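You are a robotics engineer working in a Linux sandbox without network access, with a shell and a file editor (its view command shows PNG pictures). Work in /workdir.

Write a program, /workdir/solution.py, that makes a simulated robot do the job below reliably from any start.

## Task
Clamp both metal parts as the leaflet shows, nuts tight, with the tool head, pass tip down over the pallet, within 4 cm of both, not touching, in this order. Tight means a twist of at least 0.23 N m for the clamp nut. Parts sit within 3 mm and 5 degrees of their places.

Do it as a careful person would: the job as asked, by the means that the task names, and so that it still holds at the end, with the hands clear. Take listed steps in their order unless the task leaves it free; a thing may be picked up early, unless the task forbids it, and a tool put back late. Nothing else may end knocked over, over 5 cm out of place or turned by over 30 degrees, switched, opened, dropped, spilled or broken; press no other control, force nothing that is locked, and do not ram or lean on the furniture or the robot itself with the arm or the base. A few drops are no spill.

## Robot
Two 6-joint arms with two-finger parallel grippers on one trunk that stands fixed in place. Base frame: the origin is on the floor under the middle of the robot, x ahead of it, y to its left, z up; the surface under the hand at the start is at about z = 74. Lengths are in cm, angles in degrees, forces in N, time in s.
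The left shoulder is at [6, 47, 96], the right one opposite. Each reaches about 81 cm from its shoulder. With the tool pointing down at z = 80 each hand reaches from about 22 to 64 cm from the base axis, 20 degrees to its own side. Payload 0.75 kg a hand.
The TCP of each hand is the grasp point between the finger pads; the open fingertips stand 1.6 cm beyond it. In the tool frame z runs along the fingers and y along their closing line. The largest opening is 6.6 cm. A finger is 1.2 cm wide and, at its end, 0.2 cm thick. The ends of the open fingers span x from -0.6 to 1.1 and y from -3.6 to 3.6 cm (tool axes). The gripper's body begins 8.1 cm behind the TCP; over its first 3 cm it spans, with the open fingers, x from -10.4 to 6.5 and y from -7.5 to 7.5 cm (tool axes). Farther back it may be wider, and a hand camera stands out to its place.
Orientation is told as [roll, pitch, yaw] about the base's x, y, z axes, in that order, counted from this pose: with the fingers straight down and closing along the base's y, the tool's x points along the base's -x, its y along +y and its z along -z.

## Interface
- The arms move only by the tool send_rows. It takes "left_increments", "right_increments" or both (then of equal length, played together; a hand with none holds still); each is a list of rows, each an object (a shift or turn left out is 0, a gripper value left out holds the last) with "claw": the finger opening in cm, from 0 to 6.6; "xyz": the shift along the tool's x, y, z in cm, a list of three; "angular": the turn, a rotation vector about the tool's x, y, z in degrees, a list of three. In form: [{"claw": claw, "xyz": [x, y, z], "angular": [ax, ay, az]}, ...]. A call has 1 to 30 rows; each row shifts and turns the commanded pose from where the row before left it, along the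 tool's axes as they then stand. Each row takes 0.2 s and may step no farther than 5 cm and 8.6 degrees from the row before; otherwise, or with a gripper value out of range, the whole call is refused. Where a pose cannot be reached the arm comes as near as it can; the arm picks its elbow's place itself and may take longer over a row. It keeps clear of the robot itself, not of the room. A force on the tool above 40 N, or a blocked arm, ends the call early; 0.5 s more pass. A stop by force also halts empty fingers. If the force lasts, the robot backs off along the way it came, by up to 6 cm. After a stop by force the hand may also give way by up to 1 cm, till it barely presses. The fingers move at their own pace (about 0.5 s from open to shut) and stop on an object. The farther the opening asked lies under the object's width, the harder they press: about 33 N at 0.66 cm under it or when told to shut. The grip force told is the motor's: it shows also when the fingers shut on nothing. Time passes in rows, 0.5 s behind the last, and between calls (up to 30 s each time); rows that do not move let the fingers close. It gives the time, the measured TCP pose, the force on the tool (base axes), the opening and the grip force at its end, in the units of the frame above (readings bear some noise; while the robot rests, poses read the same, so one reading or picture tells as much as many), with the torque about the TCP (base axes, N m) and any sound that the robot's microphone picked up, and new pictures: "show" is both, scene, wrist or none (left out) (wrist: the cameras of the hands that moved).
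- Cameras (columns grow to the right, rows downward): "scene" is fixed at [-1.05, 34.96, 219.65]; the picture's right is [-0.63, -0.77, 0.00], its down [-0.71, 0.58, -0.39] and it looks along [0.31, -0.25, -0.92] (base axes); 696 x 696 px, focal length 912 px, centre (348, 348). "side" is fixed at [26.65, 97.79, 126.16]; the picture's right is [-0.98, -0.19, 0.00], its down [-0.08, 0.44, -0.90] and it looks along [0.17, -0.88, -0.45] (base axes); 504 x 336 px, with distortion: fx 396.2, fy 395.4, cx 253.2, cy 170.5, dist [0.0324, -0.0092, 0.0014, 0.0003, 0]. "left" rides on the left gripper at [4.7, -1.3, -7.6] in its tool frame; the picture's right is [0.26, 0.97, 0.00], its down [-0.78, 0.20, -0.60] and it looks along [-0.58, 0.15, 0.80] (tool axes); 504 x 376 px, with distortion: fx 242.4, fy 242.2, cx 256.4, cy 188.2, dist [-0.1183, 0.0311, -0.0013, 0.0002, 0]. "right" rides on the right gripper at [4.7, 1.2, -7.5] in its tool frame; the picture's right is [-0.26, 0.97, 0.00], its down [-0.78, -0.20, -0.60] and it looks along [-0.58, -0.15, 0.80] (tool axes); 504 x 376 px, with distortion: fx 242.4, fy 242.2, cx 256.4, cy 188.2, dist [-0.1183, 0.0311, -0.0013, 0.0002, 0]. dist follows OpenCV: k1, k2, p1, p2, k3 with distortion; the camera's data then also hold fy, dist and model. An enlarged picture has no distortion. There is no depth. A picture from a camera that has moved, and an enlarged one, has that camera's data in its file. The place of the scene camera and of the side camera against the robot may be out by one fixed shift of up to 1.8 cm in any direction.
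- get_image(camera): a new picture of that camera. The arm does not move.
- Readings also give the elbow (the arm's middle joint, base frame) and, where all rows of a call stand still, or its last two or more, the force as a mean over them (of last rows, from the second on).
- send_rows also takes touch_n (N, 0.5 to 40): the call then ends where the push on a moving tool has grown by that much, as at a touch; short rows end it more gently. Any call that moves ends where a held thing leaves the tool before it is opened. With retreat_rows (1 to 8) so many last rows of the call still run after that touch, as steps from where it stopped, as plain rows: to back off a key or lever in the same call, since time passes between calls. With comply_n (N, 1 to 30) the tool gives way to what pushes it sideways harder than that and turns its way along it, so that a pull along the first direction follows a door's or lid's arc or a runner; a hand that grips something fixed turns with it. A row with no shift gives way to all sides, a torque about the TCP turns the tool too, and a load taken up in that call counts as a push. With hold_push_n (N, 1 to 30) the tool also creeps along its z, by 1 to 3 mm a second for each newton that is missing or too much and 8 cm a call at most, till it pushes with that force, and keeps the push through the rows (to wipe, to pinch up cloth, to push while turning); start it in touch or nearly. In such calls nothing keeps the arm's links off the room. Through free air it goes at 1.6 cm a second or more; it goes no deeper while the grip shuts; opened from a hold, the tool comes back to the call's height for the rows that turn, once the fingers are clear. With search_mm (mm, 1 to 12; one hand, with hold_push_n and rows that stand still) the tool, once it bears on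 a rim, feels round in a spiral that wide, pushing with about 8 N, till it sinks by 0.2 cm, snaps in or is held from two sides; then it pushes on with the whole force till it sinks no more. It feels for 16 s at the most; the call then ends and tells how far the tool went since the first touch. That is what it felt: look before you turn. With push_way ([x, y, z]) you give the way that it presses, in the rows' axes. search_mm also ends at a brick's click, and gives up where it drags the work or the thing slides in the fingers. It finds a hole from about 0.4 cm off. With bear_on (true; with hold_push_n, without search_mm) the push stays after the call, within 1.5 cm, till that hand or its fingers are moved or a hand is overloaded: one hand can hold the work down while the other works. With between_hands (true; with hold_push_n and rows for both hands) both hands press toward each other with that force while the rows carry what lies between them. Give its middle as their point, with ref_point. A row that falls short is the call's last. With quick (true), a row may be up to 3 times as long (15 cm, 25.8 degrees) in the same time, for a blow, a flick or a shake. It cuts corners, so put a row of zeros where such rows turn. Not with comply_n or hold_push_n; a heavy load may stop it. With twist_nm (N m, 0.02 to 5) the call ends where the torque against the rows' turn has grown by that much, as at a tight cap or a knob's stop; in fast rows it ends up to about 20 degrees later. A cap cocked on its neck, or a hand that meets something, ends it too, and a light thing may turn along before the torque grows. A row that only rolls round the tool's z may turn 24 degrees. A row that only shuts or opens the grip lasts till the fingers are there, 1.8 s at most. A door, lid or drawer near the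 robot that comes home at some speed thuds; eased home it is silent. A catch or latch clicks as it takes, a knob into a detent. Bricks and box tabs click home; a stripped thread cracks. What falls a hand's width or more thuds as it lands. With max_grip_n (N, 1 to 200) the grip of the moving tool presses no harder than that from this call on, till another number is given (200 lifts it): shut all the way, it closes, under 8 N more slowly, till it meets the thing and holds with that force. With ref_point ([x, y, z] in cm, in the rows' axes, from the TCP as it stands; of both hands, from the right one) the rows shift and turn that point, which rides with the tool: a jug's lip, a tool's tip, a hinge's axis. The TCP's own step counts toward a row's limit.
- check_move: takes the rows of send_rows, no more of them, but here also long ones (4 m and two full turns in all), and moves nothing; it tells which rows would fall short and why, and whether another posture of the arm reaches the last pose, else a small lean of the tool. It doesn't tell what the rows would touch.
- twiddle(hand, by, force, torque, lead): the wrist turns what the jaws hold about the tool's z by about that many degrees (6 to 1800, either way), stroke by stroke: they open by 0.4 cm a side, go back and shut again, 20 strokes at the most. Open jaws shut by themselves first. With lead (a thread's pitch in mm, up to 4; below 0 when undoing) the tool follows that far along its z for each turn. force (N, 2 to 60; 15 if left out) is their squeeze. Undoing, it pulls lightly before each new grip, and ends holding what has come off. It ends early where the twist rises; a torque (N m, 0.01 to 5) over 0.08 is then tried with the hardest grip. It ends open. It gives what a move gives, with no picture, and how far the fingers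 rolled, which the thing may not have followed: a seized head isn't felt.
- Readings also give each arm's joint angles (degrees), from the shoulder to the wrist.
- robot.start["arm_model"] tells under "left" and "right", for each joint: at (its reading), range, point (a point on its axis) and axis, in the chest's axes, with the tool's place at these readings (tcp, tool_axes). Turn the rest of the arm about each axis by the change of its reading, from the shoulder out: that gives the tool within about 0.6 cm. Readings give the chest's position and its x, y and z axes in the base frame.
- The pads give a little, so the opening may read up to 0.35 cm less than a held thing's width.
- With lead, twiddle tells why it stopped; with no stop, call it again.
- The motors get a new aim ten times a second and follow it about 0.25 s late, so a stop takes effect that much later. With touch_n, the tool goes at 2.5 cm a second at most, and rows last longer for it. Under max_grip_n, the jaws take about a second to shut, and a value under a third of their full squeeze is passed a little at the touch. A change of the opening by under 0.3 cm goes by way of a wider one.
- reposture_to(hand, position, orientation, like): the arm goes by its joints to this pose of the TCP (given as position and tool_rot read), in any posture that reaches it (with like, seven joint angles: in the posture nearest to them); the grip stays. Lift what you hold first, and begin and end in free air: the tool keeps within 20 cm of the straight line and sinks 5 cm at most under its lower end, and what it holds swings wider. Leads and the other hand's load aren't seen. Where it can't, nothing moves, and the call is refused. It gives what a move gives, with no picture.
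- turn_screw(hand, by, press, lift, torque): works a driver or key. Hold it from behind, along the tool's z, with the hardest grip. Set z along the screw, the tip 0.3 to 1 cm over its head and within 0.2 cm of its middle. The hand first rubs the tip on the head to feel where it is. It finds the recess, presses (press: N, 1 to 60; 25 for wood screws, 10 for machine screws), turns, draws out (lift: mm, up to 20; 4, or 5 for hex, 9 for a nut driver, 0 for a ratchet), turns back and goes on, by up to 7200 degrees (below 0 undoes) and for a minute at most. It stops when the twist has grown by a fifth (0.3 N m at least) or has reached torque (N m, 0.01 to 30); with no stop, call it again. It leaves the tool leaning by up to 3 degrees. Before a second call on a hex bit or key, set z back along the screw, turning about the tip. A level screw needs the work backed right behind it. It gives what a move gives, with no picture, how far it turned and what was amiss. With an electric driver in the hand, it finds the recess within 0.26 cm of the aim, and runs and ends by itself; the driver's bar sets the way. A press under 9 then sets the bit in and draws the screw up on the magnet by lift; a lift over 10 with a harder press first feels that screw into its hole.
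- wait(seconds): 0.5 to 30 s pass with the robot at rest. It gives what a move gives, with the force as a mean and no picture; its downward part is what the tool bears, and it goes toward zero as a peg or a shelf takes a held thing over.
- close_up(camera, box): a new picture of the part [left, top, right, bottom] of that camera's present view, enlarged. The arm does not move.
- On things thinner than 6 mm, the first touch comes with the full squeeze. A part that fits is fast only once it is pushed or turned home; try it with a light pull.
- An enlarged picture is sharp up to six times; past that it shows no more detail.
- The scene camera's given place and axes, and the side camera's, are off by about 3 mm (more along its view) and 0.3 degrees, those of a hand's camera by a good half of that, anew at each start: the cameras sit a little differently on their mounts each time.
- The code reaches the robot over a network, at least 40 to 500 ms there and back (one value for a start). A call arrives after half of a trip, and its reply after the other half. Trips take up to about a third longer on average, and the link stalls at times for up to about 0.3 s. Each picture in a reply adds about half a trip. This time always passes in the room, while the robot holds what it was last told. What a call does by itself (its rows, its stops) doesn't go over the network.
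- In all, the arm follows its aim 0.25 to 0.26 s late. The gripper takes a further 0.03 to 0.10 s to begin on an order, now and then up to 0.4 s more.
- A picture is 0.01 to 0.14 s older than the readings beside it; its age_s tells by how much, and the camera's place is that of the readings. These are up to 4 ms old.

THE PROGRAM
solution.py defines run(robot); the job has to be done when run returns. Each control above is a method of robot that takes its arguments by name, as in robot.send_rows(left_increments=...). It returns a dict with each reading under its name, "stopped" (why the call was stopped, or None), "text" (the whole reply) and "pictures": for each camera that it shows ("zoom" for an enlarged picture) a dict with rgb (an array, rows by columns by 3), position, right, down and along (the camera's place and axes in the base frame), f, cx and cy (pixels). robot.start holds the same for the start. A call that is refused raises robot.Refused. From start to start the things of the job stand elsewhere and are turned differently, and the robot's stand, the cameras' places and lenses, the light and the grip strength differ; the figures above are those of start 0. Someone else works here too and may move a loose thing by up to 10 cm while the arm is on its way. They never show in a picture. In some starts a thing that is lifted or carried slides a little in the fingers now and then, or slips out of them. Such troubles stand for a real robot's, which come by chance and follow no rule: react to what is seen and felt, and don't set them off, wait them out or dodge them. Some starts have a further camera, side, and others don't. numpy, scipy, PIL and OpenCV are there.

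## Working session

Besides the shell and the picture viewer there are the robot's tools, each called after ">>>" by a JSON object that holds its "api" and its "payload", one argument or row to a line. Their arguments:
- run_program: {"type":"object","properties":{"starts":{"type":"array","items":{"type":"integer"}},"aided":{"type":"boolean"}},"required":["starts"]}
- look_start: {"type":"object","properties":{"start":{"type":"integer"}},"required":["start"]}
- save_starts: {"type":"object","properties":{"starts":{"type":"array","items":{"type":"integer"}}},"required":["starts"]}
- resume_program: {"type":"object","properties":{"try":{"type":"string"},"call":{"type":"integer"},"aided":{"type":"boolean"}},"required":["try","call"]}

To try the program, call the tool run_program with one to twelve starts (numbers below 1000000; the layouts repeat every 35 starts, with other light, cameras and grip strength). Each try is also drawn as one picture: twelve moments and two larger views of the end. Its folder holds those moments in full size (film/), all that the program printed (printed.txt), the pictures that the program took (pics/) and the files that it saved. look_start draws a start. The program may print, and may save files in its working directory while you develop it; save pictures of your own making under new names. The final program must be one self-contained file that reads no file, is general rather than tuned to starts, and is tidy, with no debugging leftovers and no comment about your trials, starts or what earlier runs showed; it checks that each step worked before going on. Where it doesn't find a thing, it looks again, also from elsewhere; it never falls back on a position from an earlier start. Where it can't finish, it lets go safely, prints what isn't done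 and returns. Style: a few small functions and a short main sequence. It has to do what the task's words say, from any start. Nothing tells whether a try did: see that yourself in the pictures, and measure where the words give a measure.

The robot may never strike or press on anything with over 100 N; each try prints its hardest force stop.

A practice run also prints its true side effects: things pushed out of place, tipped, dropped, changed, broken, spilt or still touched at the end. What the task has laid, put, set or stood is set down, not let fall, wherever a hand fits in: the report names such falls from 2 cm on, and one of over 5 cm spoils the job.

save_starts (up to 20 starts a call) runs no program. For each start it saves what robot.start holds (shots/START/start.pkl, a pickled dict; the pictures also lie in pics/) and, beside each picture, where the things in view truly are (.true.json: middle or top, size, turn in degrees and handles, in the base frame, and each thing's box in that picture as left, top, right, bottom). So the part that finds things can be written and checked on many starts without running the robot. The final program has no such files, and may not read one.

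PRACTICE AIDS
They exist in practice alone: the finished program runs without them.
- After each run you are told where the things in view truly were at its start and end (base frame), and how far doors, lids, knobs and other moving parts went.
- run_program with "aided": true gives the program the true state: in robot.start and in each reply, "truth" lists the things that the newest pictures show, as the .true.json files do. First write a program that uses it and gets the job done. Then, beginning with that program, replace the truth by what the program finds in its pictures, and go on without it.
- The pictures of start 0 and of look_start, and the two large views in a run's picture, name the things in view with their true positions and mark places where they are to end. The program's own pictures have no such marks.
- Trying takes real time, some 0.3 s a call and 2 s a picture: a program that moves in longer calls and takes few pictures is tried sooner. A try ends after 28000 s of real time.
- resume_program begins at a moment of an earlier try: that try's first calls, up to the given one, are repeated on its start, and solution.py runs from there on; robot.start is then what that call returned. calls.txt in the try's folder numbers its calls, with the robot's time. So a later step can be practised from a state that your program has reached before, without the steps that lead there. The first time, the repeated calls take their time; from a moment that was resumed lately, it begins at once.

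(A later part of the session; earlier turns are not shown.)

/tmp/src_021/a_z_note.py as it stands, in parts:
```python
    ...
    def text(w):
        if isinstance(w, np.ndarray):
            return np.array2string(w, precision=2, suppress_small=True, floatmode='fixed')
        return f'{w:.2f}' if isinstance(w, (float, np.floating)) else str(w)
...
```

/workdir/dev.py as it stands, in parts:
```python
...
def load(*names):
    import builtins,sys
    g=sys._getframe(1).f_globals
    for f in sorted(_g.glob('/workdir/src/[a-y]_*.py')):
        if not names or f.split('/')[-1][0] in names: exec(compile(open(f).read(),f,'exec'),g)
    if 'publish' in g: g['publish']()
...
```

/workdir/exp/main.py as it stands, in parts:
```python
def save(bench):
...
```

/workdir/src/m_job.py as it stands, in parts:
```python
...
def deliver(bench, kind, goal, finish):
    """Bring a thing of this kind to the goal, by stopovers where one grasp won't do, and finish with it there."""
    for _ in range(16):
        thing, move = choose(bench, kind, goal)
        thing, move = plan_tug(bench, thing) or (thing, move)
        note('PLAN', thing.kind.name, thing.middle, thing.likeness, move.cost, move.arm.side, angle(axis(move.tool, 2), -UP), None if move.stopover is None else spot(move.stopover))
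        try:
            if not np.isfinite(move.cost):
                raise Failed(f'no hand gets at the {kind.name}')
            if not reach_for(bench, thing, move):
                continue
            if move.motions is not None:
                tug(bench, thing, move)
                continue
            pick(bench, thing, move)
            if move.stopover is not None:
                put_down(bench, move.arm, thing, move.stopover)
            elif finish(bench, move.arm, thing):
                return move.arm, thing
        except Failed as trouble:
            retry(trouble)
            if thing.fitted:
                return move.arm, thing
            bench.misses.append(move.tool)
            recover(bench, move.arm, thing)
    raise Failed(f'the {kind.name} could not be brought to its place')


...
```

View /workdir/runs/024_start101/film.png

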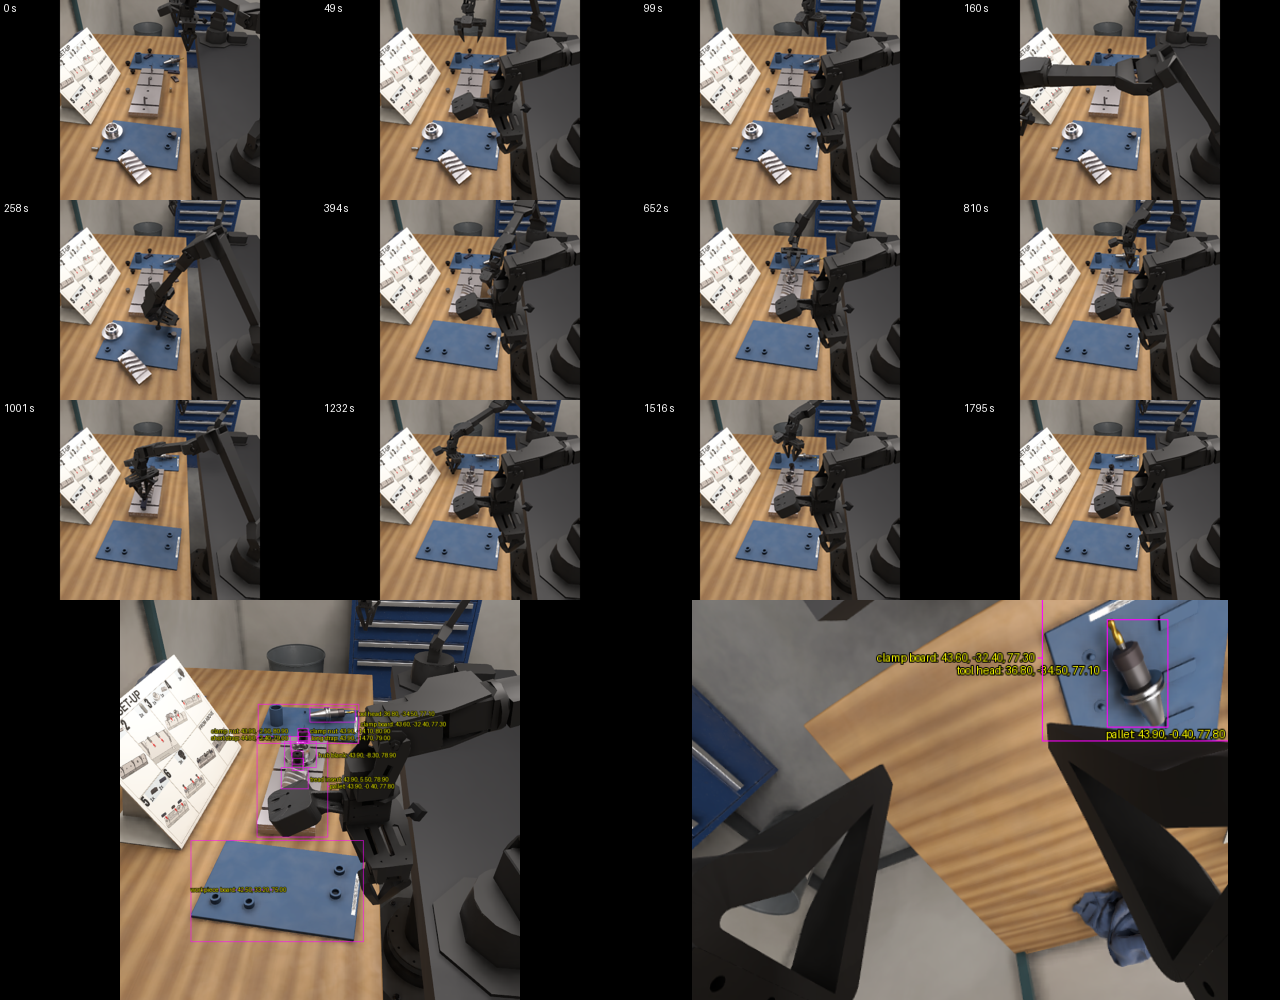

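```bash
cd /workdir; cat runs/024_start101/printed.txt; python3 - <<'E'
import glob, json
import numpy as np
from PIL import Image, ImageDraw
fs=sorted(glob.glob('runs/024_start101/pics/*_zoom.png'), key=lambda f:int(f.split('/')[-1].split('_')[0]))
keep=[]
for f in fs:
    j=json.load(open(f[:-4]+'.json'))
    d=np.array([34,-31,77])-j['position']; l=np.array([j['right'],j['down'],j['along']])@d
    im=Image.open(f)
    if l[2]>3:
        u,v=j['cx']+j['f']*l[0]/l[2], j['cy']+j['f']*l[1]/l[2]
        if 0<u<im.size[0] and 0<v<im.size[1] and l[2]<45: keep.append(f)
print(len(keep),[k.split('/')[-1] for k in keep])
keep=[keep[int(i)] for i in np.linspace(0,len(keep)-1,min(24,len(keep)))]
W,H=266,200
sheet=Image.new('RGB',(6*W,4*H))
for i,f in enumerate(keep):
    im=Image.open(f).convert('RGB'); im.thumbnail((W,H)); ImageDraw.Draw(im).text((3,3),f.split('/')[-1],fill=(255,255,0))
    sheet.paste(im,((i%6)*W,(i//6)*H))
sheet.save('/tmp/s101.png')
E
```

```text
Trying anew, as the heel post is not where it was.
Trying anew, as the heel post slipped out.
Trying anew, as the hand does not get at a clamp nut.
A clamp nut is down and tight, with 0.40 N m.
A clamp nut is down and tight, with 0.36 N m.
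A clamp nut is down and tight, with 0.38 N m.
Trying anew, as the tool head is not where it was.
The tip has passed 1.6 cm over a part.
The tip has passed 1.5 cm over a part.
22 ['015_zoom.png', '020_zoom.png', '035_zoom.png', '041_zoom.png', '055_zoom.png', '057_zoom.png', '086_zoom.png', '088_zoom.png', '089_zoom.png', '092_zoom.png', '589_zoom.png', '727_zoom.png', '1210_zoom.png', '1212_zoom.png', '1213_zoom.png', '1217_zoom.png', '1219_zoom.png', '1221_zoom.png', '1229_zoom.png', '1262_zoom.png', '1264_zoom.png', '1273_zoom.png']
```

View /tmp/s101.png

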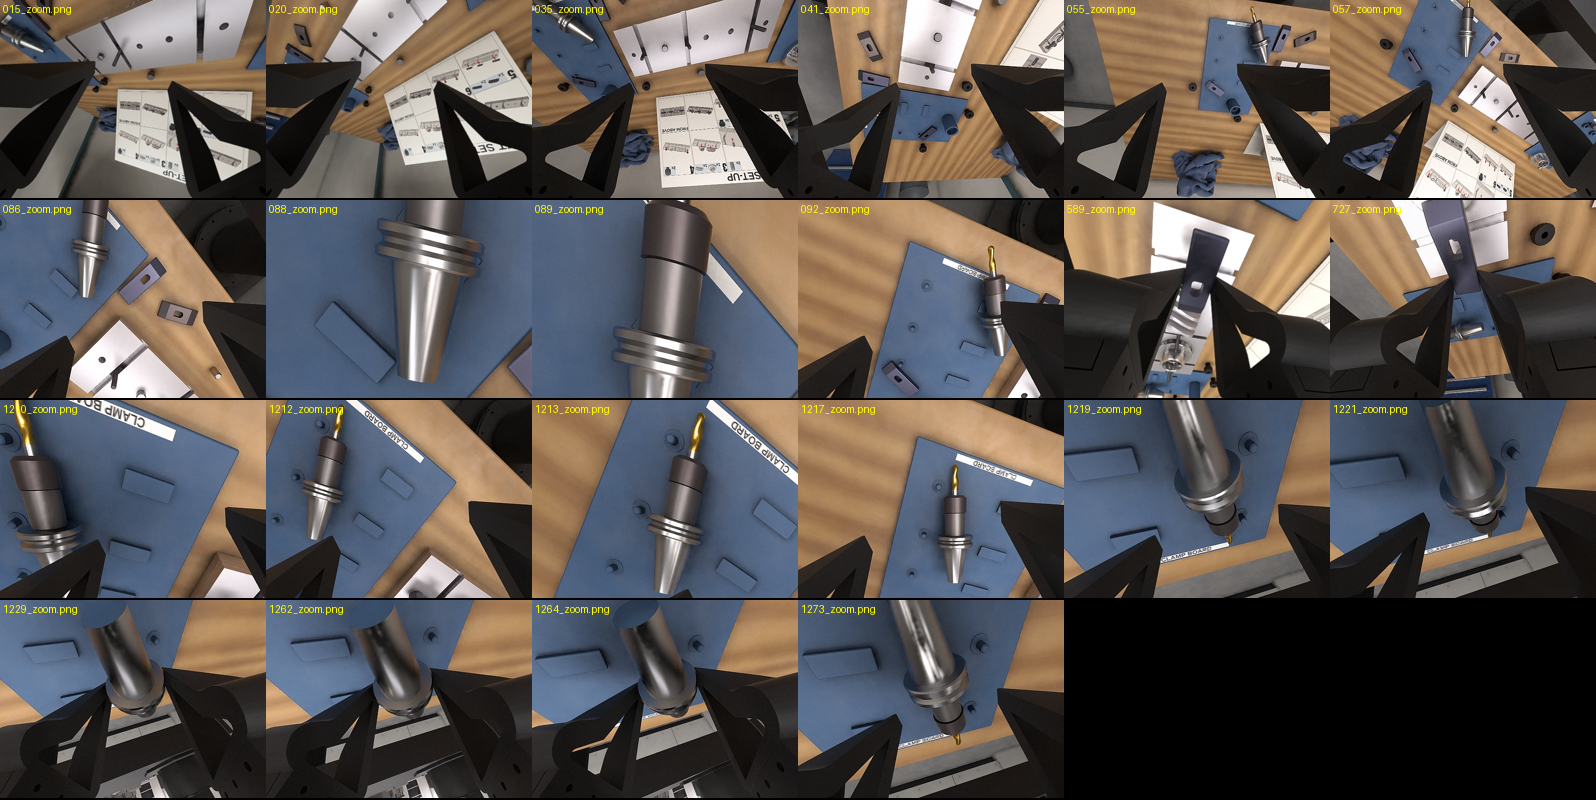

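```bash
cd /workdir; grep -n "for _ in range(16):" src/*.py; sed -i '/^def deliver/,/^def fill/ s/for _ in range(16):/for _ in range(32):/' src/m_job.py; python3 strip.py; diff /tmp/solution_024.py solution.py; python3 -c "import solution; print(callable(solution.run))"; grep -n "^import\|^from\|open(\|truth\|pickle\|note(" solution.py; timeout 540 python3 mock.py 5 2>&1 | tail -12
```

```text
src/m_job.py:50:    for _ in range(16):
2559 lines; long: []
unused run
unused arg rests_after fallen
2464c2464
<     for _ in range(16):
---
>     for _ in range(32):
True
6:import copy
7:import functools
8:import itertools
9:from dataclasses import dataclass, replace
11:import cv2
12:import numpy as np
13:from scipy.optimize import lsq_linear
14:from scipy.spatial import ConvexHull
15:from scipy.spatial.transform import Rotation
A clamp nut is down and tight, with 0.40 N m.
A clamp nut is down and tight, with 0.40 N m.
A clamp nut is down and tight, with 0.40 N m.
The tip has passed 1.5 cm over a part.
The tip has passed 1.6 cm over a part.
time 1410 [('dowel p', -8.8, -0.0, 1.6), ('dowel p', -2.8, -0.0, 1.6), ('tread i', -6.0, 0.0, 3.0), ('hub bla', 7.8, -0.1, 3.0), ('heel po', -16.7, -0.0, 1.8), ('heel po', 16.7, -0.0, 1.8), ('long st', 13.7, 0.0, 4.5), ('long st', -13.7, 0.0, 4.5), ('short s', 2.1, 0.0, 4.7), ('clamp n', -13.6, 0.1, 5.6), ('clamp n', 2.2, 0.0, 5.6), ('clamp n', 13.7, 0.1, 5.6), ('tool he', 43.1, -11.1, 2.3)]
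```

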